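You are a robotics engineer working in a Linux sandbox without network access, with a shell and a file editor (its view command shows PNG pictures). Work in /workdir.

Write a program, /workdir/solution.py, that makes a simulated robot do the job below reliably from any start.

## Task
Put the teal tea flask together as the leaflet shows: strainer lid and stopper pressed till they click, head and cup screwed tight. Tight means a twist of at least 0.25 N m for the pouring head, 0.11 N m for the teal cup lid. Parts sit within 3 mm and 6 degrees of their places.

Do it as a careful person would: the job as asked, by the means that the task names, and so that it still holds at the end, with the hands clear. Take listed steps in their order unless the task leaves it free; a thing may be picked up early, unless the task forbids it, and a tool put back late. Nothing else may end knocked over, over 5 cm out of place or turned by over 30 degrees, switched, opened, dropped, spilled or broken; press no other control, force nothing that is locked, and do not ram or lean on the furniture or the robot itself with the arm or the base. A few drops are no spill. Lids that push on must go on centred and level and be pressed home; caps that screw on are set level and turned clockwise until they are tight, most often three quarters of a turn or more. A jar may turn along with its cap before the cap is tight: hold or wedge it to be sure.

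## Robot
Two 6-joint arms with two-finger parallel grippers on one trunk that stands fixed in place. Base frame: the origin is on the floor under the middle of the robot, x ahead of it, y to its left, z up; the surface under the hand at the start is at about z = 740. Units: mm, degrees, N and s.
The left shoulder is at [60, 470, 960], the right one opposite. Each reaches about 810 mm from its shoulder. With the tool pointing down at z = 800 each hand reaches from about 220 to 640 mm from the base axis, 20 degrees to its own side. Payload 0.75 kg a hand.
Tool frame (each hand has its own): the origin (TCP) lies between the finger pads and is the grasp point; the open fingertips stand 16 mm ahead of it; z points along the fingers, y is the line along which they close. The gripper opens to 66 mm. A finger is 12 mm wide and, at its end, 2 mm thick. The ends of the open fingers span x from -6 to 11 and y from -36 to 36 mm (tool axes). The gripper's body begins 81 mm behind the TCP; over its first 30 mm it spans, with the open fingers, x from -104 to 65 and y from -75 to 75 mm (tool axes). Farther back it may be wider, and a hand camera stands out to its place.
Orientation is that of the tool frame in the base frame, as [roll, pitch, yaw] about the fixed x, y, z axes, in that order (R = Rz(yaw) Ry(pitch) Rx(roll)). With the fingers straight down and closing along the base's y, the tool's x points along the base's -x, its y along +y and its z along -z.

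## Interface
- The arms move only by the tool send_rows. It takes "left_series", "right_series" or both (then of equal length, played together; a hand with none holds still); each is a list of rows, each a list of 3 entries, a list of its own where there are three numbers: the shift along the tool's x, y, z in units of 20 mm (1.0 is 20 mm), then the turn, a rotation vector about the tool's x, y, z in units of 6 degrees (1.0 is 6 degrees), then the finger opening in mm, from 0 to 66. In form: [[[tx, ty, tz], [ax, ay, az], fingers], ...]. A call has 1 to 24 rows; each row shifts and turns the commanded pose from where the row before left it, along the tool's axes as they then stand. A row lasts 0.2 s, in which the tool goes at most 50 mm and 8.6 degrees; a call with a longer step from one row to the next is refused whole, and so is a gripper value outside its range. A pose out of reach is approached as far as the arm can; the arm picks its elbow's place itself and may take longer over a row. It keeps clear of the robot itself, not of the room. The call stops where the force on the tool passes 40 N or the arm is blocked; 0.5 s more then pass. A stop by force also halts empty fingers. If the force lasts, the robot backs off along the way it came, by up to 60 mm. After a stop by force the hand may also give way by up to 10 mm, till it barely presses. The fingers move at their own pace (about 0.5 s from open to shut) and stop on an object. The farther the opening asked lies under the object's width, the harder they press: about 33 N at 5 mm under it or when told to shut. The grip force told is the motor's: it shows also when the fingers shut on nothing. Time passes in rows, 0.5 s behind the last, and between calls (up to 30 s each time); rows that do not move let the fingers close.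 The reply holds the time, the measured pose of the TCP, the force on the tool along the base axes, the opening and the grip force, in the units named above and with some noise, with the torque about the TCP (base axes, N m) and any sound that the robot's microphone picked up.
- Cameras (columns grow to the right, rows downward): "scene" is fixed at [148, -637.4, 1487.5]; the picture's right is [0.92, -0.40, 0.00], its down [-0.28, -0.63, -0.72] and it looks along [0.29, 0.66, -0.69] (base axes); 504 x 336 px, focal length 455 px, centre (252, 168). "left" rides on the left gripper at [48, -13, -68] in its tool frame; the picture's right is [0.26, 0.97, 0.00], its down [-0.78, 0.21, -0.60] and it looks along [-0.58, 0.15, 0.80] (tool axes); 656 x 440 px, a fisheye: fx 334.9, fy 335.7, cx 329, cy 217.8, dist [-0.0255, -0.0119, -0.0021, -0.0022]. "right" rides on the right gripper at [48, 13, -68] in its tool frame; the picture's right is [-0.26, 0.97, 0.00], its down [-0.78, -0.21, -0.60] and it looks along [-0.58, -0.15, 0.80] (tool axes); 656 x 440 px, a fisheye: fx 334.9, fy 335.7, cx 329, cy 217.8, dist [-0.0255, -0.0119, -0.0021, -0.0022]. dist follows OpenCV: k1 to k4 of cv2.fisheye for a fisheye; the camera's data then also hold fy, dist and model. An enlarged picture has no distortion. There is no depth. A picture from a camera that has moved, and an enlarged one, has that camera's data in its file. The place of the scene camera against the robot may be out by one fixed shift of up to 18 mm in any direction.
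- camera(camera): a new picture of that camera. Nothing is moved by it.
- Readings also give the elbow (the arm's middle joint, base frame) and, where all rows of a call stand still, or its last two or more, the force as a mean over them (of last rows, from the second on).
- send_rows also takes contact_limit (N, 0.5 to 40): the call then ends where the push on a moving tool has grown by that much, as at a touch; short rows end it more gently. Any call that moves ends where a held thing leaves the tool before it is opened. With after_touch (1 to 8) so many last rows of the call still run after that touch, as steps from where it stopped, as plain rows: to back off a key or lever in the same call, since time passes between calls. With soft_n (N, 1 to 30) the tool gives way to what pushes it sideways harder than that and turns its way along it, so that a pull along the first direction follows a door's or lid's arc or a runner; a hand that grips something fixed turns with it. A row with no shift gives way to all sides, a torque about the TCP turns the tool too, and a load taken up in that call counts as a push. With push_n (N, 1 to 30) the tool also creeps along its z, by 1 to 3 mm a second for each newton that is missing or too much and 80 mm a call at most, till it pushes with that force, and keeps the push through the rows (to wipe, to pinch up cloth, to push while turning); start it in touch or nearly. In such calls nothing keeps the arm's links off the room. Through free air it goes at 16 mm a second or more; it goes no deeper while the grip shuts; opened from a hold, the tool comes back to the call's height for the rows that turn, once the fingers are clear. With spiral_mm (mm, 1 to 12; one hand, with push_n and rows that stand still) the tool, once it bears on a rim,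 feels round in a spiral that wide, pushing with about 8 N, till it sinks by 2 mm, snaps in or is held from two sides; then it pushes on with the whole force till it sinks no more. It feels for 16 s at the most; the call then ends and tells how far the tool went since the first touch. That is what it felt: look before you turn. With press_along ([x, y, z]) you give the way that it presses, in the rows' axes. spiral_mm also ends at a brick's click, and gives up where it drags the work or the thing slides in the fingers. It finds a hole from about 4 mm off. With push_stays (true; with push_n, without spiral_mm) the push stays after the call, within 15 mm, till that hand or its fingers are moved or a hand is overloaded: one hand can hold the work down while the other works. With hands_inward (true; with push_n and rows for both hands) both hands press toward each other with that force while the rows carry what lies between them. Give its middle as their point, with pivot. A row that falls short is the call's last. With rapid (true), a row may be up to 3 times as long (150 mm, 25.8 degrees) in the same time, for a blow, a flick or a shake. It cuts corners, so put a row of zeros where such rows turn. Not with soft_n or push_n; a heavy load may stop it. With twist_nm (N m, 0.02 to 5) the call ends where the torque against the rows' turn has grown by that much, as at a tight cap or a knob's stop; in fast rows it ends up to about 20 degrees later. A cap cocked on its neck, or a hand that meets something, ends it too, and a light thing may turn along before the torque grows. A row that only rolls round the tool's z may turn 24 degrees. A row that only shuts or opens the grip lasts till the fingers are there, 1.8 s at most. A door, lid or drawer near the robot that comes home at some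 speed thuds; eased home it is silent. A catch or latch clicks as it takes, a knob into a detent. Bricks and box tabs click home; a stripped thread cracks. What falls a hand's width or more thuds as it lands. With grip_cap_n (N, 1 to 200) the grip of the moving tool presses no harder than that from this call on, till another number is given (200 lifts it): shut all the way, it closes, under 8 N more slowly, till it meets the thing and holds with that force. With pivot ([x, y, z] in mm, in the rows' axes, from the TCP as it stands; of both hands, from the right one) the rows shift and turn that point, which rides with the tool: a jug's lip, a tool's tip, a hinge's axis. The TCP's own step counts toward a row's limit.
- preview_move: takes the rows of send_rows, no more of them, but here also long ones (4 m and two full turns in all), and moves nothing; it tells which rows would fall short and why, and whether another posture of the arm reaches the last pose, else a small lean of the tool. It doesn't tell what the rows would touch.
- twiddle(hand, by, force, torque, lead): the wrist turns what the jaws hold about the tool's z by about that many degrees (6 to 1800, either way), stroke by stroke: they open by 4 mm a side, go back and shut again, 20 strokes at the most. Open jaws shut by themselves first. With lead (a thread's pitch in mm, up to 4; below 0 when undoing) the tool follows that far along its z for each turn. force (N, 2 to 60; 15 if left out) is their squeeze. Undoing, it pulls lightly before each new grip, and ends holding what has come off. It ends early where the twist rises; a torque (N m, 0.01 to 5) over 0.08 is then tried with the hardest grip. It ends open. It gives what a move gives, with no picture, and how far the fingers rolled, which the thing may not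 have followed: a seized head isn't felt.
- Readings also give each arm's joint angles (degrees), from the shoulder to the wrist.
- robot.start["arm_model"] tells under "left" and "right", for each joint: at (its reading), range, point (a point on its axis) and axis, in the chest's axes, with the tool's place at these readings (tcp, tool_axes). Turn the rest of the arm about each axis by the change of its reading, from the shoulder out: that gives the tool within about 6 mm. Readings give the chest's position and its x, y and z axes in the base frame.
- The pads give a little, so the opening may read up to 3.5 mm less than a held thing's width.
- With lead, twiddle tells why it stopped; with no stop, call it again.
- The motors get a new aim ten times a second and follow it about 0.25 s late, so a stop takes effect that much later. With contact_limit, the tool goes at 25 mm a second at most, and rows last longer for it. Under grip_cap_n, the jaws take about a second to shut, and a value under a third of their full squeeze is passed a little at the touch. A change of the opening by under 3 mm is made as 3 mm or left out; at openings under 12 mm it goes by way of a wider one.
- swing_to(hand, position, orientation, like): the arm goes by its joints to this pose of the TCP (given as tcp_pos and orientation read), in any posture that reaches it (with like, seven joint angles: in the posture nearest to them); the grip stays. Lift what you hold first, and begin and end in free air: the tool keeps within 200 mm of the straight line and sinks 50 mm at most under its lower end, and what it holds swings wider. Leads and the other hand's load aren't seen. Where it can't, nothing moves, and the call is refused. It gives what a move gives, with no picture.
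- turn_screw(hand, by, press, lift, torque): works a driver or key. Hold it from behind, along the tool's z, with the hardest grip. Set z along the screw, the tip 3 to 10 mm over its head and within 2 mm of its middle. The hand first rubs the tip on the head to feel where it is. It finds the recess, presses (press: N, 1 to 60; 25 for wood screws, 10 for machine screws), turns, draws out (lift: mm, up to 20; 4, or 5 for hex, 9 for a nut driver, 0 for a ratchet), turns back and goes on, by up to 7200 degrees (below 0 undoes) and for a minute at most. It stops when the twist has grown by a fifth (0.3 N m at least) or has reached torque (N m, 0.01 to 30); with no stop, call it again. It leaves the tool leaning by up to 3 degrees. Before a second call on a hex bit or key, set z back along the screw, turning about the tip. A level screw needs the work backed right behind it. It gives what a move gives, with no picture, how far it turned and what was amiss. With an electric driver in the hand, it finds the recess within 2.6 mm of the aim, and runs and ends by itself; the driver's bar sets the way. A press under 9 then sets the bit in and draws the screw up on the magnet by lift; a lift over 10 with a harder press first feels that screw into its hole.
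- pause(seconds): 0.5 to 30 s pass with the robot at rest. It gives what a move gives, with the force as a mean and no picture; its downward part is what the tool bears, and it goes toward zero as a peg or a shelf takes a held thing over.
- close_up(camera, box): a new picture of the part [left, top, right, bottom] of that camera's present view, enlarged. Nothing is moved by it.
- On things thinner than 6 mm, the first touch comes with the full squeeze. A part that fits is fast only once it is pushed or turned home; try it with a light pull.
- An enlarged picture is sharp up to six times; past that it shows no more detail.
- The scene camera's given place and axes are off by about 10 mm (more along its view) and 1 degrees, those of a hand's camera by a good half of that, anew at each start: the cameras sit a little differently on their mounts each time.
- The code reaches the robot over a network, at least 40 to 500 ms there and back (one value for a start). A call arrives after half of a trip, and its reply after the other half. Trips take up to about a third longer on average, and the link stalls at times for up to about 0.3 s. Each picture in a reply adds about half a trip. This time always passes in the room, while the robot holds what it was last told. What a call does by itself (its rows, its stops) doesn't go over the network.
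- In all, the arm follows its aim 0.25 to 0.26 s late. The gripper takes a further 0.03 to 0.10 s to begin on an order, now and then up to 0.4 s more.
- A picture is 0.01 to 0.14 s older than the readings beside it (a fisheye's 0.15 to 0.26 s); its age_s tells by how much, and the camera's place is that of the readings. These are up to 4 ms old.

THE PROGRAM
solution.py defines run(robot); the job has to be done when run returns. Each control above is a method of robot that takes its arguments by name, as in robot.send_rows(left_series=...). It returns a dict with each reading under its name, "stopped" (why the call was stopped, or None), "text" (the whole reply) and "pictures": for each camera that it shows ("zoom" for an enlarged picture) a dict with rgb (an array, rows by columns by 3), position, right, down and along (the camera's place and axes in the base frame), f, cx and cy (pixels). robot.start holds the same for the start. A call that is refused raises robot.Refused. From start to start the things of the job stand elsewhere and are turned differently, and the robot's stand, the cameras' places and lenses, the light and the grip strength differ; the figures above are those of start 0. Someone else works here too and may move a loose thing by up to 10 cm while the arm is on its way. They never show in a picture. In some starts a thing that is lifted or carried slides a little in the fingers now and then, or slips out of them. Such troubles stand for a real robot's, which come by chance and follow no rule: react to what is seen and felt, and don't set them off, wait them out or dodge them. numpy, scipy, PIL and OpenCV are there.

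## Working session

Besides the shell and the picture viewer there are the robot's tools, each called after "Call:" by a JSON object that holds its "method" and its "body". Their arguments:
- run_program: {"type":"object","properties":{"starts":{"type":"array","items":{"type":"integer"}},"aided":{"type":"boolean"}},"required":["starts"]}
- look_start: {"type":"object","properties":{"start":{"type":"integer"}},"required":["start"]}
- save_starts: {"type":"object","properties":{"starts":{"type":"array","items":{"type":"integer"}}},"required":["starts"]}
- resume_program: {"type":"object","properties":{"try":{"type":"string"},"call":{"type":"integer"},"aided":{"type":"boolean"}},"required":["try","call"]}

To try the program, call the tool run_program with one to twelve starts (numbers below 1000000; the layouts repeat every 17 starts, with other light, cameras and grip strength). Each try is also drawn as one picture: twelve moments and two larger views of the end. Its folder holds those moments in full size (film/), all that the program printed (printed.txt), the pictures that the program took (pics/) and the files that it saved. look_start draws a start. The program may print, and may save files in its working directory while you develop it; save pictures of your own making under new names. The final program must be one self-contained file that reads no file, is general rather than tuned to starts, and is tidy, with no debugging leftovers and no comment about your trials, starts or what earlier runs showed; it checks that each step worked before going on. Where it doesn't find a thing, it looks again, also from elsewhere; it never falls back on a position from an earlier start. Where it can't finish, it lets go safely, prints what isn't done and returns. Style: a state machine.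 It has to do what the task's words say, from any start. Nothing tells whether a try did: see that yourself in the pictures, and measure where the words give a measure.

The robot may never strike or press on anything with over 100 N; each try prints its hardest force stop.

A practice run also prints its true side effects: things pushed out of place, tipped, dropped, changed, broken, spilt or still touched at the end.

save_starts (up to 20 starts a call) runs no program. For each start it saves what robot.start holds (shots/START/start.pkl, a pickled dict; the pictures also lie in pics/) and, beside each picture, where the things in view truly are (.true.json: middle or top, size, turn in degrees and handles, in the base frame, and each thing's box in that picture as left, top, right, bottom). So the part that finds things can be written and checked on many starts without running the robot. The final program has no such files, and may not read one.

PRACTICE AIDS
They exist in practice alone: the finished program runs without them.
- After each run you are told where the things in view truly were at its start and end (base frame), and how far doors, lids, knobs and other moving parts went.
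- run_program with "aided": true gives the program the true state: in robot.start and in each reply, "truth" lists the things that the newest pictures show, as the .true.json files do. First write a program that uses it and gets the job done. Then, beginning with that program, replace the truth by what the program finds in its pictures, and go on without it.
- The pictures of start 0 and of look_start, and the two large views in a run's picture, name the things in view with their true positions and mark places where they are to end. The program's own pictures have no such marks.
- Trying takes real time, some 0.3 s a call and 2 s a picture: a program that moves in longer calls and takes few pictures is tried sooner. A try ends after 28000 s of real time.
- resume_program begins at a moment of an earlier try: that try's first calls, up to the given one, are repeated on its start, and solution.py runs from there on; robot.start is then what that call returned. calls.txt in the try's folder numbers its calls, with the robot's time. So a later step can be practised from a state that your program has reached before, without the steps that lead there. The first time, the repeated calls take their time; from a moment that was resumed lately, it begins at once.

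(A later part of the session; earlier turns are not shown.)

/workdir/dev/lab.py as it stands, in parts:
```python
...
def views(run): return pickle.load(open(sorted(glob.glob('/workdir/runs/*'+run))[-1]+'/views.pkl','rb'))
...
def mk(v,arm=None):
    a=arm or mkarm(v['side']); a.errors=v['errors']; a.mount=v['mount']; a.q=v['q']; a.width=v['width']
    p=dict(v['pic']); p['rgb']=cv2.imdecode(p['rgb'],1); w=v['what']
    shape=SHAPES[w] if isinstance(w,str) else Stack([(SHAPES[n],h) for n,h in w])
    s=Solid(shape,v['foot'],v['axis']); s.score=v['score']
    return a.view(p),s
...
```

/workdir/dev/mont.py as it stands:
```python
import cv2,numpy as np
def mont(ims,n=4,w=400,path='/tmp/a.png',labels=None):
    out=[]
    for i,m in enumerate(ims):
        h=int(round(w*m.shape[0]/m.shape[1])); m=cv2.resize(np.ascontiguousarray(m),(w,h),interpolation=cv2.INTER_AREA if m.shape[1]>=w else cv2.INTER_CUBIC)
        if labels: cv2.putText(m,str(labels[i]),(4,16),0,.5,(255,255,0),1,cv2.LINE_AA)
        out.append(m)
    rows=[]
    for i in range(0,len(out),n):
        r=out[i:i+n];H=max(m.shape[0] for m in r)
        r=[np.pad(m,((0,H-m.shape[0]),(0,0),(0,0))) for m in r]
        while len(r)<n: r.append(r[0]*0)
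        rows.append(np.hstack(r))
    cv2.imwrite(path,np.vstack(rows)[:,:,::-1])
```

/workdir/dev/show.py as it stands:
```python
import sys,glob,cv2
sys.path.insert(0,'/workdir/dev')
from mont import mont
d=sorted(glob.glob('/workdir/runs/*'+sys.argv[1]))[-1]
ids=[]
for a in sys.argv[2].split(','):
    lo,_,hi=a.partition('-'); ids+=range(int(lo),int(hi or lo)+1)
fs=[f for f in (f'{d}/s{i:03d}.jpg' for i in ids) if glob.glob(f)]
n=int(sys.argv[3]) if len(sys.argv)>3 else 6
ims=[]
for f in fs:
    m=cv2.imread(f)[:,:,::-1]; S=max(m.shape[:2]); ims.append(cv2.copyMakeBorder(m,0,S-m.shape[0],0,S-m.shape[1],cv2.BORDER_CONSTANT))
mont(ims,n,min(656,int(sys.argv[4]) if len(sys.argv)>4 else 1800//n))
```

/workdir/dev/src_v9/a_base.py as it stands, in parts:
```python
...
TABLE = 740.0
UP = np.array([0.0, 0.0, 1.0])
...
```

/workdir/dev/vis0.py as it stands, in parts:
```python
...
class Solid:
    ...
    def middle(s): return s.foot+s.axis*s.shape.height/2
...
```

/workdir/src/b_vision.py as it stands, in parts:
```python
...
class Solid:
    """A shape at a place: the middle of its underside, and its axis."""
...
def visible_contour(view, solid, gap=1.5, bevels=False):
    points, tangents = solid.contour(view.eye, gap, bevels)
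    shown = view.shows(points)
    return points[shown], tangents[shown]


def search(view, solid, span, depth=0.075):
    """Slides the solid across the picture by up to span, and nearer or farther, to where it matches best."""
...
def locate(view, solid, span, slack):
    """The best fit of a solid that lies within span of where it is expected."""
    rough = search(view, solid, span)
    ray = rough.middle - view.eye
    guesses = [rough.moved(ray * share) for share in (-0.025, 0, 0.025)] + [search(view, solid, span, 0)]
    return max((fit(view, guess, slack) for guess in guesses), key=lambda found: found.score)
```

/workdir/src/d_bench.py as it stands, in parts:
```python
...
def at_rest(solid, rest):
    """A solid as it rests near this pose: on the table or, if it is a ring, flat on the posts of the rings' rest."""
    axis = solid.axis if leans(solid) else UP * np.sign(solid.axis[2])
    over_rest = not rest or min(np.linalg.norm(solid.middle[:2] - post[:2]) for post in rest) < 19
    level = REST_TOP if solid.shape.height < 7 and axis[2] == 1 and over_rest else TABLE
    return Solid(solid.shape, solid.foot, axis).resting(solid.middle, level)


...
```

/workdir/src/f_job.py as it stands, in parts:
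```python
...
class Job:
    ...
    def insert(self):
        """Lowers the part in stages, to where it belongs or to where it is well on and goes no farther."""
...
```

Call:
{"method": "run_program", "body": {"starts": [200,201,202,203,204,205,206,207,208,209,210,211]}}

```text
start 200: the program ran to its end; ended at 1397 s after 695 calls; force stops 0; side effects: none; picture: runs/054_start200/film.png
truly, at the start (base frame, mm): teal flask body middle [494.0, -5.0, 802.0], turned -46.0 degrees; grip sleeve middle [495.0, 222.0, 765.0], turned 126.0 degrees; orange seal middle [378.0, 139.0, 754.0], turned -76.0 degrees; carry ring middle [354.0, 236.0, 755.0], turned 104.0 degrees; leaf basket middle [523.0, -261.0, 770.0], turned -136.0 degrees; strainer lid middle [441.0, -178.0, 750.0], turned 115.0 degrees; pouring head middle [267.0, 18.0, 764.0], turned -13.0 degrees; red stopper middle [552.0, -118.0, 749.0], turned 0.0 degrees; teal cup lid middle [258.0, -245.0, 765.0], turned -11.0 degrees; ring rest middle [365.0, 192.0, 746.0], turned -76.0 degrees
truly, at the end (base frame, mm): teal flask body middle [281.0, -48.0, 802.0], turned 121.0 degrees; grip sleeve middle [282.0, -48.0, 775.0], turned 80.0 degrees; orange seal middle [281.0, -48.0, 842.0], turned -97.0 degrees; carry ring middle [277.0, -34.0, 847.0], turned 109.0 degrees; pouring head middle [281.0, -48.0, 874.0], turned 19.0 degrees; red stopper middle [281.0, -48.0, 902.0], turned 60.0 degrees; teal cup lid middle [281.0, -48.0, 892.0], turned 59.0 degrees; ring rest middle [365.0, 192.0, 746.0], turned -76.0 degrees
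Trouble: a part isn't where it was last seen
Trouble: dropped on purpose
The strainer lid has clicked.
Trouble: dropped on purpose
The pouring head is tight at 0.48 N m.
The red stopper has clicked.
Trouble: dropped on purpose
The cup lid is tight at 0.29 N m.
all drops made good

start 201: the program ran to its end; ended at 1662 s after 675 calls; force stops 0; side effects: none; picture: runs/054_start201/film.png
truly, at the start (base frame, mm): teal flask body middle [415.0, -114.0, 802.0], turned -82.0 degrees; grip sleeve middle [280.0, 136.0, 765.0], turned 11.0 degrees; orange seal middle [478.0, -19.0, 754.0], turned -123.0 degrees; carry ring middle [532.0, 65.0, 755.0], turned 57.0 degrees; leaf basket middle [601.0, 224.0, 770.0], turned -25.0 degrees; strainer lid middle [626.0, 143.0, 750.0], turned -44.0 degrees; pouring head middle [508.0, -262.0, 764.0], turned 66.0 degrees; red stopper middle [603.0, -242.0, 749.0], turned -119.0 degrees; teal cup lid middle [584.0, -162.0, 765.0], turned 148.0 degrees; ring rest middle [508.0, 28.0, 746.0], turned -123.0 degrees
truly, at the end (base frame, mm): teal flask body middle [279.0, -41.0, 802.0], turned -58.0 degrees; grip sleeve middle [279.0, -41.0, 775.0], turned -13.0 degrees; orange seal middle [279.0, -41.0, 842.0], turned -105.0 degrees; carry ring middle [277.0, -55.0, 847.0], turned -95.0 degrees; leaf basket middle [353.0, 237.0, 759.0], turned -99.0 degrees; strainer lid middle [626.0, 143.0, 750.0], turned -44.0 degrees; pouring head middle [508.0, -262.0, 764.0], turned 66.0 degrees; red stopper middle [603.0, -242.0, 749.0], turned -119.0 degrees; teal cup lid middle [584.0, -162.0, 765.0], turned 148.0 degrees
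Trouble: the left arm was stopped in row 8 (left hand): the held thing left the tool; the commanded pose is now the measured one
Trouble: dropped on purpose
Trouble: dropped on purpose
Trouble: the leaf basket isn't to be seen on the flask
Trouble: a part isn't where it was last seen
Trouble: the leaf basket isn't to be seen on the flask
Trouble: a part isn't where it was last seen
Trouble: the leaf basket isn't to be seen on the flask
Not done: leaf basket, strainer lid, pouring head, red stopper, cup lid

start 202: the program ran to its end; ended at 1239 s after 663 calls; force stops 0; side effects: none; picture: runs/054_start202/film.png
truly, at the start (base frame, mm): teal flask body middle [586.0, 243.0, 802.0], turned -124.0 degrees; grip sleeve middle [528.0, 370.0, 765.0], turned -32.0 degrees; orange seal middle [426.0, 259.0, 754.0], turned -83.0 degrees; carry ring middle [414.0, 358.0, 755.0], turned 97.0 degrees; leaf basket middle [423.0, 49.0, 770.0], turned -106.0 degrees; strainer lid middle [510.0, -110.0, 750.0], turned 51.0 degrees; pouring head middle [562.0, 48.0, 764.0], turned -49.0 degrees; red stopper middle [395.0, -29.0, 749.0], turned 38.0 degrees; teal cup lid middle [384.0, -192.0, 765.0], turned 48.0 degrees; ring rest middle [420.0, 313.0, 746.0], turned -83.0 degrees
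truly, at the end (base frame, mm): teal flask body middle [278.0, 102.0, 802.0], turned -163.0 degrees; grip sleeve middle [278.0, 102.0, 775.0], turned -12.0 degrees; orange seal middle [278.0, 102.0, 842.0], turned -125.0 degrees; carry ring middle [277.0, 116.0, 847.0], turned 96.0 degrees; strainer lid middle [278.0, 101.0, 879.0], turned 80.0 degrees; pouring head middle [278.0, 102.0, 874.0], turned -70.0 degrees; red stopper middle [278.0, 102.0, 902.0], turned 39.0 degrees; teal cup lid middle [384.0, -192.0, 765.0], turned 48.0 degrees; ring rest middle [420.0, 313.0, 746.0], turned -83.0 degrees
Trouble: dropped on purpose
Trouble: the left arm was stopped in row 8 (left hand): the held thing left the tool; the commanded pose is now the measured one
The strainer lid has clicked.
The pouring head is tight at 0.45 N m.
Trouble: dropped on purpose
Trouble: the red stopper isn't to be seen on the flask
The red stopper has clicked.
all drops made good

start 203: the program ran to its end; ended at 1189 s after 585 calls; force stops 0; side effects: none; picture: runs/054_start203/film.png
truly, at the start (base frame, mm): teal flask body middle [519.0, -43.0, 802.0], turned 46.0 degrees; grip sleeve middle [561.0, 106.0, 765.0], turned 14.0 degrees; orange seal middle [387.0, 126.0, 754.0], turned -98.0 degrees; carry ring middle [401.0, 225.0, 755.0], turned 82.0 degrees; leaf basket middle [333.0, -93.0, 770.0], turned -116.0 degrees; strainer lid middle [531.0, 198.0, 750.0], turned 35.0 degrees; pouring head middle [382.0, -180.0, 764.0], turned -92.0 degrees; red stopper middle [406.0, -88.0, 749.0], turned 75.0 degrees; teal cup lid middle [586.0, -194.0, 765.0], turned 7.0 degrees; ring rest middle [395.0, 181.0, 746.0], turned -98.0 degrees
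truly, at the end (base frame, mm): teal flask body middle [281.0, 21.0, 802.0], turned 71.0 degrees; grip sleeve middle [281.0, 21.0, 775.0], turned -42.0 degrees; orange seal middle [280.0, 21.0, 842.0], turned -99.0 degrees; carry ring middle [277.0, 35.0, 847.0], turned 109.0 degrees; strainer lid middle [282.0, 21.0, 879.0], turned 60.0 degrees; pouring head middle [281.0, 21.0, 874.0], turned -70.0 degrees; red stopper middle [281.0, 21.0, 902.0], turned 90.0 degrees; teal cup lid middle [586.0, -194.0, 765.0], turned 7.0 degrees; ring rest middle [395.0, 181.0, 746.0], turned -98.0 degrees
Trouble: dropped on purpose
The strainer lid has clicked.
Trouble: dropped on purpose
The pouring head is tight at 0.44 N m.
Trouble: dropped on purpose
The red stopper has clicked.
all drops made good

start 204: the program ran to its end; ended at 1340 s after 753 calls; force stops 0; side effects: none; picture: runs/054_start204/film.png
truly, at the start (base frame, mm): teal flask body middle [337.0, 57.0, 802.0], turned -6.0 degrees; grip sleeve middle [463.0, 205.0, 765.0], turned 173.0 degrees; orange seal middle [350.0, 140.0, 754.0], turned -88.0 degrees; carry ring middle [347.0, 240.0, 755.0], turned 92.0 degrees; leaf basket middle [549.0, -13.0, 770.0], turned 101.0 degrees; strainer lid middle [515.0, 114.0, 750.0], turned -171.0 degrees; pouring head middle [443.0, -157.0, 764.0], turned 158.0 degrees; red stopper middle [493.0, -246.0, 749.0], turned -60.0 degrees; teal cup lid middle [417.0, -57.0, 765.0], turned 156.0 degrees; ring rest middle [348.0, 195.0, 746.0], turned -88.0 degrees; leaflet middle [751.0, -153.0, 873.0], turned -87.0 degrees
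truly, at the end (base frame, mm): teal flask body middle [283.0, 25.0, 802.0], turned -6.0 degrees; grip sleeve middle [283.0, 25.0, 775.0], turned 151.0 degrees; carry ring middle [279.0, 39.0, 847.0], turned 101.0 degrees; pouring head middle [283.0, 25.0, 874.0], turned -176.0 degrees; red stopper middle [283.0, 25.0, 902.0], turned -25.0 degrees; teal cup lid middle [283.0, 25.0, 892.0], turned -111.0 degrees; ring rest middle [348.0, 195.0, 746.0], turned -88.0 degrees
Trouble: dropped on purpose
Trouble: dropped on purpose
The strainer lid has clicked.
The pouring head is tight at 0.43 N m.
Trouble: a part isn't where it was last seen
The red stopper has clicked.
Trouble: dropped on purpose
The cup lid is tight at 0.29 N m.
all drops made good

start 205: the program ran to its end; ended at 1598 s after 855 calls; force stops 6, the hardest at 42 N; side effects: none; picture: runs/054_start205/film.png
truly, at the start (base frame, mm): teal flask body middle [510.0, 53.0, 802.0], turned -151.0 degrees; grip sleeve middle [674.0, 278.0, 765.0], turned -86.0 degrees; orange seal middle [397.0, 184.0, 754.0], turned -80.0 degrees; carry ring middle [379.0, 282.0, 755.0], turned 100.0 degrees; leaf basket middle [312.0, 57.0, 770.0], turned -158.0 degrees; strainer lid middle [512.0, 210.0, 750.0], turned 61.0 degrees; pouring head middle [373.0, -350.0, 764.0], turned 13.0 degrees; red stopper middle [595.0, 52.0, 749.0], turned -175.0 degrees; teal cup lid middle [440.0, -73.0, 765.0], turned -167.0 degrees; ring rest middle [387.0, 238.0, 746.0], turned -80.0 degrees
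truly, at the end (base frame, mm): teal flask body middle [281.0, -40.0, 802.0], turned 178.0 degrees; grip sleeve middle [280.0, -39.0, 775.0], turned -148.0 degrees; orange seal middle [281.0, -40.0, 842.0], turned -113.0 degrees; carry ring middle [281.0, -24.0, 847.0], turned 87.0 degrees; pouring head middle [281.0, -40.0, 874.0], turned -8.0 degrees; red stopper middle [280.0, -40.0, 907.0], turned 3.0 degrees; teal cup lid middle [440.0, -73.0, 765.0], turned -167.0 degrees; ring rest middle [387.0, 238.0, 746.0], turned -80.0 degrees
Trouble: dropped on purpose
The strainer lid has clicked.
The pouring head is tight at 0.45 N m.
Trouble: dropped on purpose
Trouble: the red stopper hasn't clicked
Trouble: the red stopper hasn't clicked
Trouble: the red stopper hasn't clicked
Trouble: the red stopper hasn't clicked
Trouble: the red stopper hasn't clicked
Trouble: the red stopper hasn't clicked
Not done: red stopper, cup lid

start 206: the program ran to its end; ended at 1296 s after 537 calls; force stops 0; side effects: none; picture: runs/054_start206/film.png
truly, at the start (base frame, mm): teal flask body middle [510.0, 61.0, 802.0], turned -147.0 degrees; grip sleeve middle [322.0, 182.0, 765.0], turned 143.0 degrees; orange seal middle [438.0, 259.0, 754.0], turned -117.0 degrees; carry ring middle [483.0, 348.0, 755.0], turned 63.0 degrees; leaf basket middle [322.0, 11.0, 770.0], turned 3.0 degrees; strainer lid middle [540.0, 177.0, 750.0], turned -4.0 degrees; pouring head middle [458.0, -31.0, 764.0], turned 18.0 degrees; red stopper middle [365.0, -222.0, 749.0], turned 147.0 degrees; teal cup lid middle [531.0, -253.0, 765.0], turned -44.0 degrees; ring rest middle [463.0, 308.0, 746.0], turned -117.0 degrees
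truly, at the end (base frame, mm): teal flask body middle [331.0, 95.0, 802.0], turned -160.0 degrees; grip sleeve middle [331.0, 96.0, 775.0], turned 138.0 degrees; carry ring middle [344.0, 87.0, 847.0], turned -30.0 degrees; leaf basket middle [451.0, -374.0, 759.0], turned 141.0 degrees; strainer lid middle [540.0, 177.0, 750.0], turned -4.0 degrees; pouring head middle [458.0, -31.0, 764.0], turned 18.0 degrees; red stopper middle [365.0, -222.0, 749.0], turned 147.0 degrees; teal cup lid middle [531.0, -253.0, 765.0], turned -44.0 degrees; ring rest middle [463.0, 308.0, 746.0], turned -117.0 degrees
Trouble: dropped on purpose
Trouble: a pose is out of the right arm's reach
Trouble: a part isn't where it was last seen
Trouble: the leaf basket isn't to be seen on the flask
Trouble: a pose is out of the right arm's reach
Trouble: a part isn't where it was last seen
Not done: leaf basket, strainer lid, pouring head, red stopper, cup lid

start 207: the program ran to its end; ended at 962 s after 494 calls; force stops 0; side effects: none; picture: runs/054_start207/film.png
truly, at the start (base frame, mm): teal flask body middle [503.0, -98.0, 802.0], turned 137.0 degrees; grip sleeve middle [306.0, 143.0, 765.0], turned 79.0 degrees; orange seal middle [505.0, 257.0, 754.0], turned -72.0 degrees; carry ring middle [474.0, 352.0, 755.0], turned 108.0 degrees; leaf basket middle [378.0, -97.0, 770.0], turned 15.0 degrees; strainer lid middle [424.0, 143.0, 750.0], turned 48.0 degrees; pouring head middle [470.0, 34.0, 764.0], turned 165.0 degrees; red stopper middle [382.0, -12.0, 749.0], turned 107.0 degrees; teal cup lid middle [405.0, -174.0, 765.0], turned -23.0 degrees; ring rest middle [488.0, 310.0, 746.0], turned -72.0 degrees; leaflet middle [737.0,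 8.0, 873.0], turned -86.0 degrees
truly, at the end (base frame, mm): teal flask body middle [278.0, 14.0, 802.0], turned 170.0 degrees; grip sleeve middle [278.0, 14.0, 775.0], turned 35.0 degrees; orange seal middle [419.0, 143.0, 748.0], turned -62.0 degrees; carry ring middle [472.0, 350.0, 755.0], turned 107.0 degrees; leaf basket middle [378.0, -97.0, 770.0], turned 15.0 degrees; strainer lid middle [425.0, 143.0, 750.0], turned 49.0 degrees; pouring head middle [470.0, 34.0, 764.0], turned 165.0 degrees; red stopper middle [382.0, -12.0, 749.0], turned 107.0 degrees; teal cup lid middle [405.0, -174.0, 765.0], turned -23.0 degrees; ring rest middle [485.0, 307.0, 746.0], turned -73.0 degrees
Trouble: dropped on purpose
Trouble: no hand has room to take the orange seal
Trouble: the orange seal isn't to be seen on the flask
Trouble: the orange seal isn't to be seen on the flask
Trouble: the orange seal isn't to be seen on the flask
Trouble: the orange seal isn't to be seen on the flask
Trouble: the orange seal isn't to be seen on the flask
Not done: orange seal, carry ring, leaf basket, strainer lid, pouring head, red stopper, cup lid

start 208: the program ran to its end; ended at 1243 s after 607 calls; force stops 0; side effects: none; picture: runs/054_start208/film.png
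truly, at the start (base frame, mm): teal flask body middle [322.0, 65.0, 802.0], turned -32.0 degrees; grip sleeve middle [441.0, 128.0, 765.0], turned 5.0 degrees; orange seal middle [478.0, 230.0, 754.0], turned -89.0 degrees; carry ring middle [477.0, 329.0, 755.0], turned 91.0 degrees; leaf basket middle [563.0, 31.0, 770.0], turned -64.0 degrees; strainer lid middle [358.0, 439.0, 750.0], turned -22.0 degrees; pouring head middle [378.0, -49.0, 764.0], turned -18.0 degrees; red stopper middle [558.0, -73.0, 749.0], turned 132.0 degrees; teal cup lid middle [459.0, -284.0, 765.0], turned -71.0 degrees; ring rest middle [478.0, 285.0, 746.0], turned -89.0 degrees
truly, at the end (base frame, mm): teal flask body middle [306.0, 81.0, 802.0], turned -2.0 degrees; grip sleeve middle [306.0, 81.0, 775.0], turned -92.0 degrees; orange seal middle [305.0, 81.0, 842.0], turned -116.0 degrees; carry ring middle [303.0, 95.0, 847.0], turned 104.0 degrees; leaf basket middle [306.0, 81.0, 844.0], turned 93.0 degrees; strainer lid middle [306.0, 81.0, 879.0], turned -81.0 degrees; pouring head middle [378.0, -49.0, 764.0], turned -18.0 degrees; teal cup lid middle [459.0, -284.0, 765.0], turned -71.0 degrees; ring rest middle [477.0, 285.0, 746.0], turned -90.0 degrees
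Trouble: dropped on purpose
Trouble: a part isn't where it was last seen
Trouble: dropped on purpose
Trouble: dropped on purpose
The strainer lid has clicked.
all drops made good

start 209: the program ran to its end; ended at 2035 s after 926 calls; force stops 6, the hardest at 45 N; side effects: none; picture: runs/054_start209/film.png
truly, at the start (base frame, mm): teal flask body middle [528.0, -294.0, 802.0], turned 85.0 degrees; grip sleeve middle [431.0, -78.0, 765.0], turned 158.0 degrees; orange seal middle [338.0, 118.0, 754.0], turned -81.0 degrees; carry ring middle [323.0, 217.0, 755.0], turned 99.0 degrees; leaf basket middle [566.0, -178.0, 770.0], turned -111.0 degrees; strainer lid middle [591.0, 164.0, 750.0], turned -112.0 degrees; pouring head middle [443.0, 76.0, 764.0], turned 31.0 degrees; red stopper middle [446.0, -270.0, 749.0], turned -58.0 degrees; teal cup lid middle [313.0, -236.0, 765.0], turned 22.0 degrees; ring rest middle [330.0, 173.0, 746.0], turned -81.0 degrees; leaflet middle [754.0, -115.0, 873.0], turned -81.0 degrees
truly, at the end (base frame, mm): teal flask body middle [271.0, 21.0, 802.0], turned 150.0 degrees; grip sleeve middle [271.0, 21.0, 775.0], turned -176.0 degrees; carry ring middle [271.0, 36.0, 847.0], turned 91.0 degrees; pouring head middle [271.0, 21.0, 874.0], turned 62.0 degrees; red stopper middle [271.0, 23.0, 907.0], turned 40.0 degrees; teal cup lid middle [313.0, -236.0, 765.0], turned 22.0 degrees; ring rest middle [331.0, 173.0, 746.0], turned -81.0 degrees
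Trouble: dropped on purpose
Trouble: the left arm was stopped (left hand): the held thing left the tool; the commanded pose is now the measured one
The strainer lid has clicked.
Trouble: dropped on purpose
The pouring head is tight at 0.47 N m.
Trouble: dropped on purpose
Trouble: the red stopper hasn't clicked
Trouble: the red stopper hasn't clicked
Trouble: the red stopper hasn't clicked
Trouble: the red stopper hasn't clicked
Trouble: the red stopper hasn't clicked
Trouble: the red stopper hasn't clicked
Not done: red stopper, cup lid

start 210: the program ran to its end; ended at 1670 s after 914 calls; force stops 6, the hardest at 42 N; side effects: none; picture: runs/054_start210/film.png
truly, at the start (base frame, mm): teal flask body middle [456.0, 87.0, 802.0], turned 6.0 degrees; grip sleeve middle [455.0, -52.0, 765.0], turned 169.0 degrees; orange seal middle [521.0, 309.0, 754.0], turned -92.0 degrees; carry ring middle [524.0, 408.0, 755.0], turned 88.0 degrees; leaf basket middle [327.0, -11.0, 770.0], turned -3.0 degrees; strainer lid middle [588.0, 111.0, 750.0], turned -174.0 degrees; pouring head middle [383.0, 191.0, 764.0], turned 151.0 degrees; red stopper middle [543.0, -41.0, 749.0], turned 9.0 degrees; teal cup lid middle [563.0, -159.0, 765.0], turned -152.0 degrees; ring rest middle [523.0, 364.0, 746.0], turned -92.0 degrees; leaflet middle [739.0, 55.0, 873.0], turned -87.0 degrees
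truly, at the end (base frame, mm): teal flask body middle [284.0, 79.0, 802.0], turned -16.0 degrees; grip sleeve middle [284.0, 79.0, 775.0], turned -173.0 degrees; carry ring middle [280.0, 93.0, 847.0], turned 106.0 degrees; pouring head middle [284.0, 79.0, 874.0], turned 59.0 degrees; red stopper middle [285.0, 78.0, 907.0], turned -78.0 degrees; ring rest middle [523.0, 364.0, 746.0], turned -92.0 degrees
Trouble: dropped on purpose
Trouble: dropped on purpose
The strainer lid has clicked.
The pouring head is tight at 0.43 N m.
Trouble: dropped on purpose
Trouble: the red stopper hasn't clicked
Trouble: the red stopper hasn't clicked
Trouble: the red stopper hasn't clicked
Trouble: the red stopper hasn't clicked
Trouble: the red stopper hasn't clicked
Trouble: the red stopper hasn't clicked
Not done: red stopper, cup lid

start 211: the program ran to its end; ended at 1468 s after 830 calls; force stops 6, the hardest at 41 N; side effects: none; picture: runs/054_start211/film.png
truly, at the start (base frame, mm): teal flask body middle [547.0, -208.0, 802.0], turned 63.0 degrees; grip sleeve middle [556.0, 148.0, 765.0], turned 6.0 degrees; orange seal middle [440.0, 121.0, 754.0], turned -88.0 degrees; carry ring middle [437.0, 220.0, 755.0], turned 92.0 degrees; leaf basket middle [408.0, 25.0, 770.0], turned 85.0 degrees; strainer lid middle [531.0, 14.0, 750.0], turned -149.0 degrees; pouring head middle [334.0, 147.0, 764.0], turned 107.0 degrees; red stopper middle [471.0, -63.0, 749.0], turned 100.0 degrees; teal cup lid middle [250.0, -17.0, 765.0], turned -164.0 degrees; ring rest middle [438.0, 176.0, 746.0], turned -88.0 degrees
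truly, at the end (base frame, mm): teal flask body middle [275.0, 16.0, 802.0], turned 126.0 degrees; grip sleeve middle [275.0, 16.0, 775.0], turned -54.0 degrees; orange seal middle [275.0, 16.0, 842.0], turned -80.0 degrees; carry ring middle [266.0, 27.0, 847.0], turned 125.0 degrees; pouring head middle [275.0, 16.0, 874.0], turned 97.0 degrees; red stopper middle [276.0, 16.0, 907.0], turned -107.0 degrees; teal cup lid middle [280.0, -112.0, 765.0], turned -164.0 degrees; ring rest middle [436.0, 175.0, 746.0], turned -89.0 degrees
Trouble: a part isn't where it was last seen
Trouble: dropped on purpose
The strainer lid has clicked.
The pouring head is tight at 0.50 N m.
Trouble: dropped on purpose
Trouble: the red stopper hasn't clicked
Trouble: the red stopper hasn't clicked
Trouble: the red stopper hasn't clicked
Trouble: the red stopper hasn't clicked
Trouble: the red stopper hasn't clicked
Trouble: the red stopper hasn't clicked
Not done: red stopper, cup lid
```

```bash
cd /workdir && cp dev/final_v9.py solution.py
for s in 205 209 210 211; do echo "== $s"; awk '/DROP red/{s=1} s' runs/054_start$s/log.txt | grep -v "settle\|   press\|-- call\|note\|check\|lowered\|swung" | cut -c1-150 | sed 's/survey.*\(.red stopper.: ([^)]*)\).*/survey \1/' | head -19; done
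```

```text
== 205
1862 DROP red stopper how 1 [596.69  55.56 951.06]
1865    HEARD thud
1867 TROUBLE dropped on purpose
1973 survey 'red stopper': (1, 637.0, 76.0)
2053 survey 'red stopper': (4, 637.0, 74.0)
2053    grip red stopper left score 20 yaw -30 pitch 36  [ 0.51 -0.29 -0.81] 30
2062       other 0.49 vs 0.84 [-0.93  0.37 -0.01] [-0.  0.  1.]
2062       other 0.75 vs 0.84 [-0. -0. -1.] [-0.  0.  1.]
2062       other 0.38 vs 0.84 [-0.79  0.62  0.02] [-0.  0.  1.]
2063       other 0.84 vs 0.84 [-0.  0.  1.] [-0.  0.  1.]
2063       other 0.31 vs 0.84 [ 0.94 -0.34  0.01] [-0.  0.  1.]
2063       other 0.43 vs 0.84 [-1.   -0.04  0.05] [-0.  0.  1.]
2063       other 0.34 vs 0.84 [-0.54  0.84  0.01] [-0.  0.  1.]
2063       [pic 64] 0.84
2067       [pic 65] 0.75
2076    gripped 28.6 22.0 [11.04  0.27 26.71] [-0.59  0.   -0.81]
2093       [pic 66] held 0.68
2093    held 0.68 [10.18 -0.08 26.62] [-0.59  0.   -0.81] 28.6 moved [0.12 0.63 0.16]
2097       [pic 67] 0.82
== 209
2467 DROP red stopper how 1 [ 448.64 -274.97  951.03]
2470    HEARD thud
2472 TROUBLE dropped on purpose
2586 survey 'red stopper': (3, 420.0, -317.0)
2586    grip red stopper right score 30 yaw 20 pitch 0  [ 0.  0. -1.] 30
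2594       other 0.89 vs 0.89 [ 0.01 -0.    1.  ] [ 0.01 -0.    1.  ]
2594       other 0.63 vs 0.89 [-0.01  0.   -1.  ] [ 0.01 -0.    1.  ]
2595       other 0.37 vs 0.89 [-1.    0.01  0.  ] [ 0.01 -0.    1.  ]
2595       other 0.31 vs 0.89 [ 1.   -0.02 -0.05] [ 0.01 -0.    1.  ]
2595       other 0.43 vs 0.89 [-0.94 -0.34  0.02] [ 0.01 -0.    1.  ]
2595       other 0.35 vs 0.89 [ 0.94  0.35 -0.03] [ 0.01 -0.    1.  ]
2596       other 0.38 vs 0.89 [-0.94  0.35  0.03] [ 0.01 -0.    1.  ]
2596       [pic 73] 0.89
2603       [pic 74] 0.97
2610    gripped 28.5 22.7 [ 2.16 -0.11 23.84] [-0. -0. -1.]
2623       [pic 75] held 0.88
2623    held 0.88 [ 2.39 -0.02 24.12] [ 0. -0. -1.] 28.5 moved [-0.41 -0.39 -0.28]
2626       [pic 76] 0.89
2634       [pic 77] held 0.89
== 210
2105 DROP red stopper how 2 [399.76  24.94 948.1 ]
2108    HEARD thud
2110 TROUBLE dropped on purpose
2218 survey 'red stopper': (4, 371.0, -22.0)
2218    grip red stopper left score 26 yaw -50 pitch 0  [ 0.  0. -1.] 30
2229       other 0.95 vs 0.95 [-0. -0.  1.] [-0. -0.  1.]
2229       other 0.71 vs 0.95 [ 0.    0.01 -1.  ] [-0. -0.  1.]
2229       other 0.38 vs 0.95 [-0.94  0.35  0.03] [-0. -0.  1.]
2230       other 0.34 vs 0.95 [-0.77  0.64 -0.02] [-0. -0.  1.]
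2230       other 0.32 vs 0.95 [ 0.76 -0.65 -0.07] [-0. -0.  1.]
2230       other 0.28 vs 0.95 [ 0.94 -0.35 -0.05] [-0. -0.  1.]
2230       other 0.29 vs 0.95 [ 0.52 -0.85 -0.02] [-0. -0.  1.]
2230       [pic 76] 0.95
2236       [pic 77] 0.96
2243    gripped 28.5 22.4 [ 2.45 -0.38 23.96] [ 0. -0. -1.]
2258       [pic 78] held 0.82
2258    held 0.82 [ 1.9   0.04 25.2 ] [ 0. -0. -1.] 28.5 moved [-0.03  0.26 -1.23]
2263       [pic 79] 0.92
2270       [pic 80] held 0.83
== 211
1928 DROP red stopper how 1 [450.93 -85.07 947.17]
1931    HEARD thud
1933 TROUBLE dropped on purpose
2024 survey 'red stopper': (4, 436.0, -135.0)
2024    grip red stopper right score 30 yaw 40 pitch 0  [ 0.  0. -1.] 30
2032       other 0.91 vs 0.91 [0. 0. 1.] [0. 0. 1.]
2032       other 0.66 vs 0.91 [-0. -0. -1.] [0. 0. 1.]
2033       other 0.38 vs 0.91 [-0.94 -0.35  0.03] [0. 0. 1.]
2033       other 0.41 vs 0.91 [-0.79 -0.62  0.03] [0. 0. 1.]
2033       other 0.35 vs 0.91 [ 0.76  0.64 -0.06] [0. 0. 1.]
2034       other 0.34 vs 0.91 [ 0.94  0.34 -0.04] [0. 0. 1.]
2034       other 0.38 vs 0.91 [-0.49 -0.87  0.02] [0. 0. 1.]
2034       [pic 65] 0.91
2038       [pic 66] 0.98
2044    gripped 28.6 22.8 [ 2.43 -0.47 24.08] [ 0.  0. -1.]
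2056       [pic 67] held 0.92
2056    held 0.92 [ 2.48 -0.14 24.2 ] [ 0.    0.01 -1.  ] 28.6 moved [ 0.29 -0.2  -0.08]
2058       [pic 68] 0.87
2066       [pic 69] held 0.87
```

```bash
cd /workdir && awk '/DROP red/{s=1} s' runs/054_start210/log.txt | grep -v "settle\|other\|note\|check" | cut -c1-170 | sed -n 12,52p; echo; for s in 202 203; do awk '/DROP red/{s=1} s' runs/054_start$s/log.txt | grep "grip \|gripped\|lowered\|inspect \[\|   press\|HEARD" | cut -c1-130; done; python3 dev/show.py 054_start210 76,77,78,80,81,82,83,84 4 330
```

```text
2243    gripped 28.5 22.4 [ 2.45 -0.38 23.96] [ 0. -0. -1.]
2247 -- call 592 align
2258       [pic 78] held 0.82
2258    held 0.82 [ 1.9   0.04 25.2 ] [ 0. -0. -1.] 28.5 moved [-0.03  0.26 -1.23]
2263       [pic 79] 0.92
2270       [pic 80] held 0.83
2270    held 0.83 [ 1.95  0.01 25.16] [ 0. -0. -1.] 28.5 moved [-0.43  0.53  0.02]
2278 -- call 604 insert
2281    lowered 151.5 [ 0.56 -0.98  0.74] [-0.64  0.06  0.06] 28.5
2281 -- call 605 release
2286 -- call 607 inspect
2294       [pic 82] inspect 0.88 0.87
2294    inspect [280.21  80.92 739.3 ] 0.88 [ 0.19 -0.36  0.51] tilt 0.31 0.87 False
2294 -- call 613 press
2301       [pic 83] 0.97
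2323    press 8 [ 0.44 -0.59  1.6 ] [ 2.38 -3.27 22.39] False
2329    press 15 [ 0.55 -0.51  1.51] [ 2.28 -3.43 30.69] False
2334    press 21 [ 0.63 -0.2   1.4 ] [ 2.4  -4.64 36.77] False
2338    STOP left stopped in row 3 (left hand): the force on the tool passed its limit at 41 N (the readings are from after the stop); the commanded pose is now the measu
2345 TROUBLE the red stopper hasn't clicked
2345 -- call 628 recover
2357 -- call 635 survey
2429 survey {'cup lid': (4, 561.0, -159.0), 'flask body': (3, 280.0, 80.0)}
2429 -- call 663 inspect
2438       [pic 84] inspect 0.87 0.86
2438    inspect [280.07  80.83 739.5 ] 0.87 [ 0.25 -0.42  0.48] tilt 0.29 0.86 False
2438 -- call 668 press
2445       [pic 85] 0.98
2463    press 8 [ 0.58 -0.49  1.71] [ 1.53 -3.25 22.71] False
2469    press 15 [ 0.49 -0.4   1.59] [ 1.77 -3.7  29.22] False
2475    press 21 [ 0.46 -0.16  1.52] [ 3.32 -6.47 36.13] False
2479    STOP left stopped in row 3 (left hand): the force on the tool passed its limit at 42 N (the readings are from after the stop); the commanded pose is now the measu
2487 TROUBLE the red stopper hasn't clicked
2487 -- call 683 recover
2495 -- call 690 survey
2590 survey {'cup lid': (4, 561.0, -159.0), 'flask body': (4, 280.0, 80.0)}
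2590 -- call 718 inspect
2599       [pic 86] inspect 0.88 0.86
2599    inspect [280.11  80.78 739.38] 0.88 [ 0.32 -0.47  0.5 ] tilt 0.29 0.86 False
2599 -- call 723 press
2608       [pic 87] 0.98

2147    inspect [281.06 100.68 738.58] 0.89 [-7.    4.71  6.33] tilt 22.86 0.43 False
2276    grip red stopper left score 27 yaw -60 pitch 9  [ 0.08 -0.14 -0.99] 30
2295    gripped 28.3 26.7 [ 4.58 -1.02 26.29] [-0.15 -0.01 -0.99]
2329    lowered 151.5 [ 0.24 -0.65  2.07] [-0.64 -0.55  2.49] 28.3
2341    inspect [280.67 100.54 738.86] 0.88 [-0.11  0.    1.97] tilt 0.62 0.96 False
2356    press 8 [ 0.34  0.66 -4.75] [ 1.69 -2.17 10.41] False
2361    press 15 [ 0.22  0.88 -4.96] [ 1.21 -1.46 16.15] False
2367    HEARD snap
2367    press 21 [ 0.22  1.1  -5.73] [ 4.29 -5.57 23.66] True
2383    inspect [280.62 100.85 738.66] 0.90 [-0.18  0.33  0.74] tilt 0.64 0.95 True
2174    grip red stopper right score 30 yaw 50 pitch 0  [ 0.  0. -1.] 30
2196    gripped 28.6 24.3 [ 3.09  0.62 24.93] [ 0.01 -0.01 -1.  ]
2236    lowered 151.5 [0.13 1.2  2.19] [0.23 0.93 7.78] 28.6
2257    inspect [281.9   18.37 741.48] 0.89 [ 0.13 -0.66  2.03] tilt 0.23 0.95 False
2280    press 8 [ 0.67 -0.07 -4.61] [ 3.17 -6.27  9.83] False
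2286    press 15 [ 0.65  0.25 -4.7 ] [ 1.59 -3.72 14.95] False
2291    press 21 [ 0.26  1.14 -4.72] [ 3.07 -6.88 19.5 ] False
2296    HEARD snap
2296    press 27 [-0.23  2.17 -5.52] [ 2.53 -5.49 22.61] True
2317    inspect [282.47  19.29 738.71] 0.81 [-0.26  0.62  1.03] tilt 0.71 0.93 True
```

View /tmp/a.png

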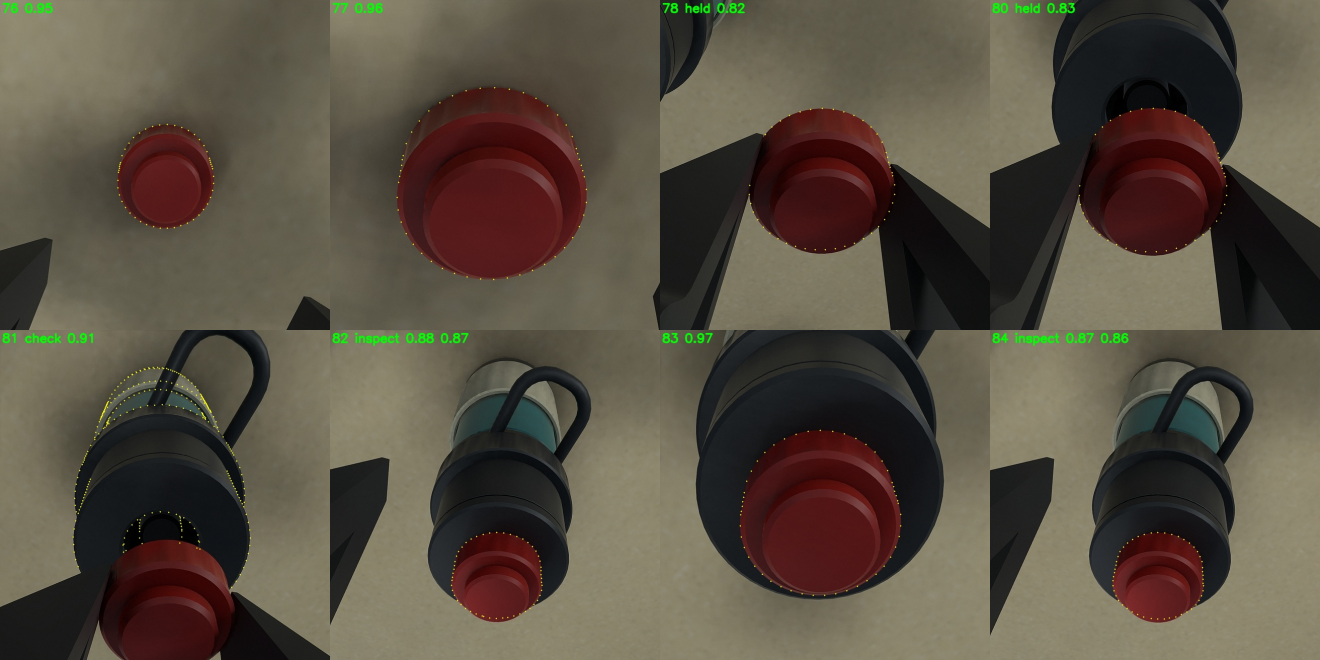

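```bash
cd /workdir && cat > /tmp/s1.py <<'E'
import sys; sys.path.insert(0,'/workdir/dev')
from lab import *
from multiprocessing import Pool
def job(run):
    cv2.setNumThreads(1); out=[]
    for v in views(run):
        if v['what']!='red stopper' or 'dist' in v['pic'] or v['score']<.6: continue
        view,s=mk(v)
        if s.foot[2]>TABLE+25 or abs(s.axis[2])<.95: continue
        if np.linalg.norm(s.middle-view.p)<60: continue
        r=[]
        for ax in (UP,-UP):
            g=at_rest(Solid(s.shape,s.middle-ax*9.2,ax),[]); f=locate(view,search(view,g,14),3,6)
            n=len(visible_contour(view,f,bevels=True)[0]); r.append((f.score,n,f.middle[2]-TABLE-9.2))
        out.append('%s pic%3d up %.2f n%d dz%5.1f | down %.2f n%d dz%5.1f | gain %.2f'%(run,v['n'],*r[0],*r[1],(r[1][0]*r[1][1]-r[0][0]*r[0][1])/(r[1][1]-r[0][1])))
    return out
R=[os.path.basename(d) for d in sorted(glob.glob('/workdir/runs/054_*')+glob.glob('/workdir/runs/047_*')+glob.glob('/workdir/runs/046_*')[:6])]
with Pool(4) as P:
    for o in P.imap(job,R):
        for l in o: print(l)
E
python3 /tmp/s1.py
```

```text
046_start65 pic 62 up 0.96 n171 dz  1.7 | down 0.61 n222 dz  8.2 | gain -0.57
046_start67 pic 60 up 0.90 n167 dz -1.0 | down 0.57 n263 dz  5.4 | gain 0.00
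046_start70 pic 60 up 0.91 n172 dz -1.4 | down 0.61 n249 dz  4.9 | gain -0.05
046_start71 pic 60 up 0.89 n167 dz -0.6 | down 0.55 n229 dz  5.8 | gain -0.35
046_start73 pic 60 up 0.91 n169 dz -0.7 | down 0.58 n265 dz  5.7 | gain -0.00
046_start74 pic 60 up 0.93 n172 dz -1.2 | down 0.65 n246 dz  5.2 | gain -0.01
047_start104 pic  1 up 0.91 n169 dz  0.7 | down 0.58 n265 dz  7.1 | gain 0.00
047_start105 pic  1 up 0.91 n169 dz  1.6 | down 0.58 n265 dz  8.0 | gain 0.00
047_start107 pic  1 up 0.96 n148 dz -0.2 | down 0.59 n244 dz  6.2 | gain 0.01
047_start108 pic  1 up 1.00 n128 dz -1.5 | down 0.62 n224 dz  4.8 | gain 0.12
047_start109 pic  1 up 0.88 n169 dz -2.6 | down 0.57 n264 dz  3.8 | gain 0.02
054_start200 pic 65 up 0.97 n172 dz  0.3 | down 0.64 n250 dz  6.7 | gain -0.06
054_start202 pic 69 up 0.90 n170 dz -1.6 | down 0.59 n266 dz  4.8 | gain 0.04
054_start202 pic 72 up 0.86 n170 dz -1.3 | down 0.58 n266 dz  5.1 | gain 0.07
054_start203 pic 64 up 0.96 n168 dz -0.3 | down 0.61 n264 dz  6.1 | gain 0.00
054_start203 pic 66 up 0.88 n168 dz  0.0 | down 0.56 n264 dz  6.4 | gain 0.01
054_start204 pic 64 up 0.89 n169 dz -0.2 | down 0.65 n265 dz  6.2 | gain 0.23
054_start204 pic 66 up 0.85 n169 dz -0.5 | down 0.56 n265 dz  5.9 | gain 0.06
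054_start205 pic 62 up 0.97 n174 dz -0.2 | down 0.60 n224 dz  6.2 | gain -0.66
054_start205 pic 64 up 0.85 n172 dz -6.1 | down 0.75 n226 dz  0.2 | gain 0.45
054_start209 pic 71 up 0.91 n169 dz -0.5 | down 0.60 n265 dz  5.9 | gain 0.04
054_start209 pic 73 up 0.89 n169 dz -6.4 | down 0.65 n265 dz  0.1 | gain 0.22
054_start210 pic 74 up 0.92 n168 dz -1.2 | down 0.58 n228 dz  5.2 | gain -0.37
054_start210 pic 76 up 0.95 n169 dz -6.4 | down 0.71 n265 dz  0.1 | gain 0.27
054_start211 pic 63 up 0.87 n168 dz  0.0 | down 0.59 n264 dz  6.4 | gain 0.09
054_start211 pic 65 up 0.91 n168 dz -6.0 | down 0.66 n264 dz  0.5 | gain 0.22
```

```bash
cd /workdir && for s in 201 206; do echo "== $s"; awk '/DROP leaf/{s=1} s' runs/054_start$s/log.txt | grep -v "settle\|other\|-- call [0-9]* \(recover\|survey\|arrange\)" | sed 's/survey.*\(.leaf basket.: ([^)]*)\).*/survey \1/' | cut -c1-150 | head -42; done
```

```text
== 201
1322 DROP leaf basket how 2 [518.23 157.94 912.6 ]
1325    HEARD thud
1327 TROUBLE dropped on purpose
1431 survey 'leaf basket': (1, 279.0, -133.0, 180, 0)
1533 survey 'leaf basket': (1, 280.0, -133.0, 180, 0)
1533 -- call 350 inspect
1558       [pic 39] inspect 0.93 0.57
1558    inspect [281.1  -41.22 739.25] 0.93 [-3.11  1.06 39.99] tilt 24.6 0.57 False
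1558 TROUBLE the leaf basket isn't to be seen on the flask
1697 survey 'leaf basket': (1, 289.0, -130.0, 109, -103)
1826 survey 'leaf basket': (1, 203.0, -141.0, 106, -102)
1826 -- call 412 take
1827    grip leaf basket right score -45 yaw -4 pitch 0 errand [-0.41  0.34 -0.85] 59.85
1847       [pic 40] 0.55
1847 TROUBLE a part isn't where it was last seen
1996 survey 'leaf basket': (1, 356.0, 253.0, 106, -20)
2087 survey 'leaf basket': (1, 356.0, 253.0, 106, -20)
2087 -- call 475 inspect
2105       [pic 41] inspect 0.71 0.36
2105    inspect [280.21 -39.69 738.88] 0.71 [-0.21 -0.67 -0.29] tilt 0.45 0.36 False
2105 TROUBLE the leaf basket isn't to be seen on the flask
2252 survey 'leaf basket': (1, 237.0, -134.0, 105, -80)
2358 survey 'leaf basket': (1, 201.0, -137.0, 105, -99)
2358 -- call 537 take
2358    grip leaf basket right score -51 yaw -4 pitch 0 errand [-0.32  0.29 -0.9 ] 59.85
2372       [pic 42] 0.24
2372 TROUBLE a part isn't where it was last seen
2475 survey 'leaf basket': (1, 291.0, -133.0, 107, -102)
2589 survey 'leaf basket': (1, 204.0, -139.0, 107, -100)
2589 -- call 600 inspect
2605       [pic 43] inspect 0.73 0.37
2605    inspect [280.17 -39.26 738.7 ] 0.73 [-0.46 -0.42 -0.36] tilt 0.53 0.37 False
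2605 TROUBLE the leaf basket isn't to be seen on the flask
2763 survey 'leaf basket': (1, 355.0, 253.0, 105, -21)
2862 survey 'leaf basket': (1, 355.0, 253.0, 105, -21)
2862 -- call 662 take
2863    grip leaf basket left score 21 yaw -20 pitch 65 errand [-0.6   0.23 -0.77] 41
2889       [pic 44] 0.88
2890    note leaf basket score 0.88 [  0.51  -0.13   0.93  89.28 -12.64] [323.96 240.71 758.28] 86.38
2910 -- call 675 report
== 206
 756 DROP leaf basket how 1 [323.22  11.18 914.9 ]
 758    HEARD thud
 760 TROUBLE dropped on purpose
 868 survey 'leaf basket': (1, 369.0, -1.0, 89, 1)
 985 survey 'leaf basket': (4, 368.0, 7.0, 85, -2)
 985 -- call 251 take
 987    grip leaf basket right score -2 yaw 1 pitch 75 errand [-0.17  0.2  -0.96] 41
1000       [pic 35] 0.86
1001    note leaf basket score 0.86 [-0.07  0.15 -0.91 90.07 -2.08] [337.05  10.25 755.79] 85.71
1006       [pic 36] 0.83
1009    gripped 40.0 12.5 [56.96 -0.05 24.91] [-0.97 -0.   -0.25]
1012 -- call 261 put_down
1013       [pic 37] held 0.91
1014    held 0.91 [57.2  -0.98 24.15] [-0.97  0.02 -0.24] 40.0 moved [-0.11 -0.8   1.35]
1027    landing leaf basket [ 440. -360.  740.] tool [ 0.18  0.19 -0.97] part [-0.68 -0.73 -0.02]
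1041       [pic 38] held 0.88
1041    held 0.88 [57.32 -0.98 24.14] [-0.97  0.02 -0.24] 40.0 moved [-0.54  0.37  0.07]
1053       [pic 39] 0.84
1054    note leaf basket score 0.84 [  0.53   0.31  -3.49 -58.16 -68.82] [ 473.09 -348.16  753.14] 85.75
1054 -- call 272 take
1054    grip leaf basket right score 20 yaw 68 pitch -45 errand [ 0.61  0.34 -0.71] 41
1061 TROUBLE a pose is out of the right arm's reach
1213 survey 'leaf basket': (1, 347.0, 191.0, 107, 44)
1343 survey 'leaf basket': (1, 347.0, 191.0, 107, 44)
1343 -- call 333 take
1343    grip leaf basket left score 7 yaw 46 pitch 75 errand [-0.45 -0.3  -0.84] 41
1366       [pic 40] 0.18
1367 TROUBLE a part isn't where it was last seen
1548 survey 'leaf basket': (1, 309.0, 178.0, 89, 20)
1677 survey 'leaf basket': (1, 310.0, 178.0, 89, 20)
1677 -- call 396 inspect
1698       [pic 41] inspect 0.76 0.42
1698    inspect [330.54  98.16 740.23] 0.76 [ 0.1   1.55 -2.1 ] tilt 1.08 0.42 False
1698 TROUBLE the leaf basket isn't to be seen on the flask
1857 survey 'leaf basket': (1, 452.0, -371.0, 180, 0)
1977 survey 'leaf basket': (1, 464.0, -366.0, 180, 0)
1977 -- call 458 take
1977    grip leaf basket right score -51 yaw 10 pitch 175 errand [-0.09 -0.02 -1.  ] 41
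1988       [pic 42] 0.86
1989    note leaf basket score 0.86 [  0.33  -0.18  -2.55 -58.5  -68.51] [ 472.8  -348.75  754.23] 85.61
1989 -- call 463 take
1989    grip leaf basket right score 20 yaw 68 pitch -45 errand [ 0.61  0.34 -0.71] 41
```

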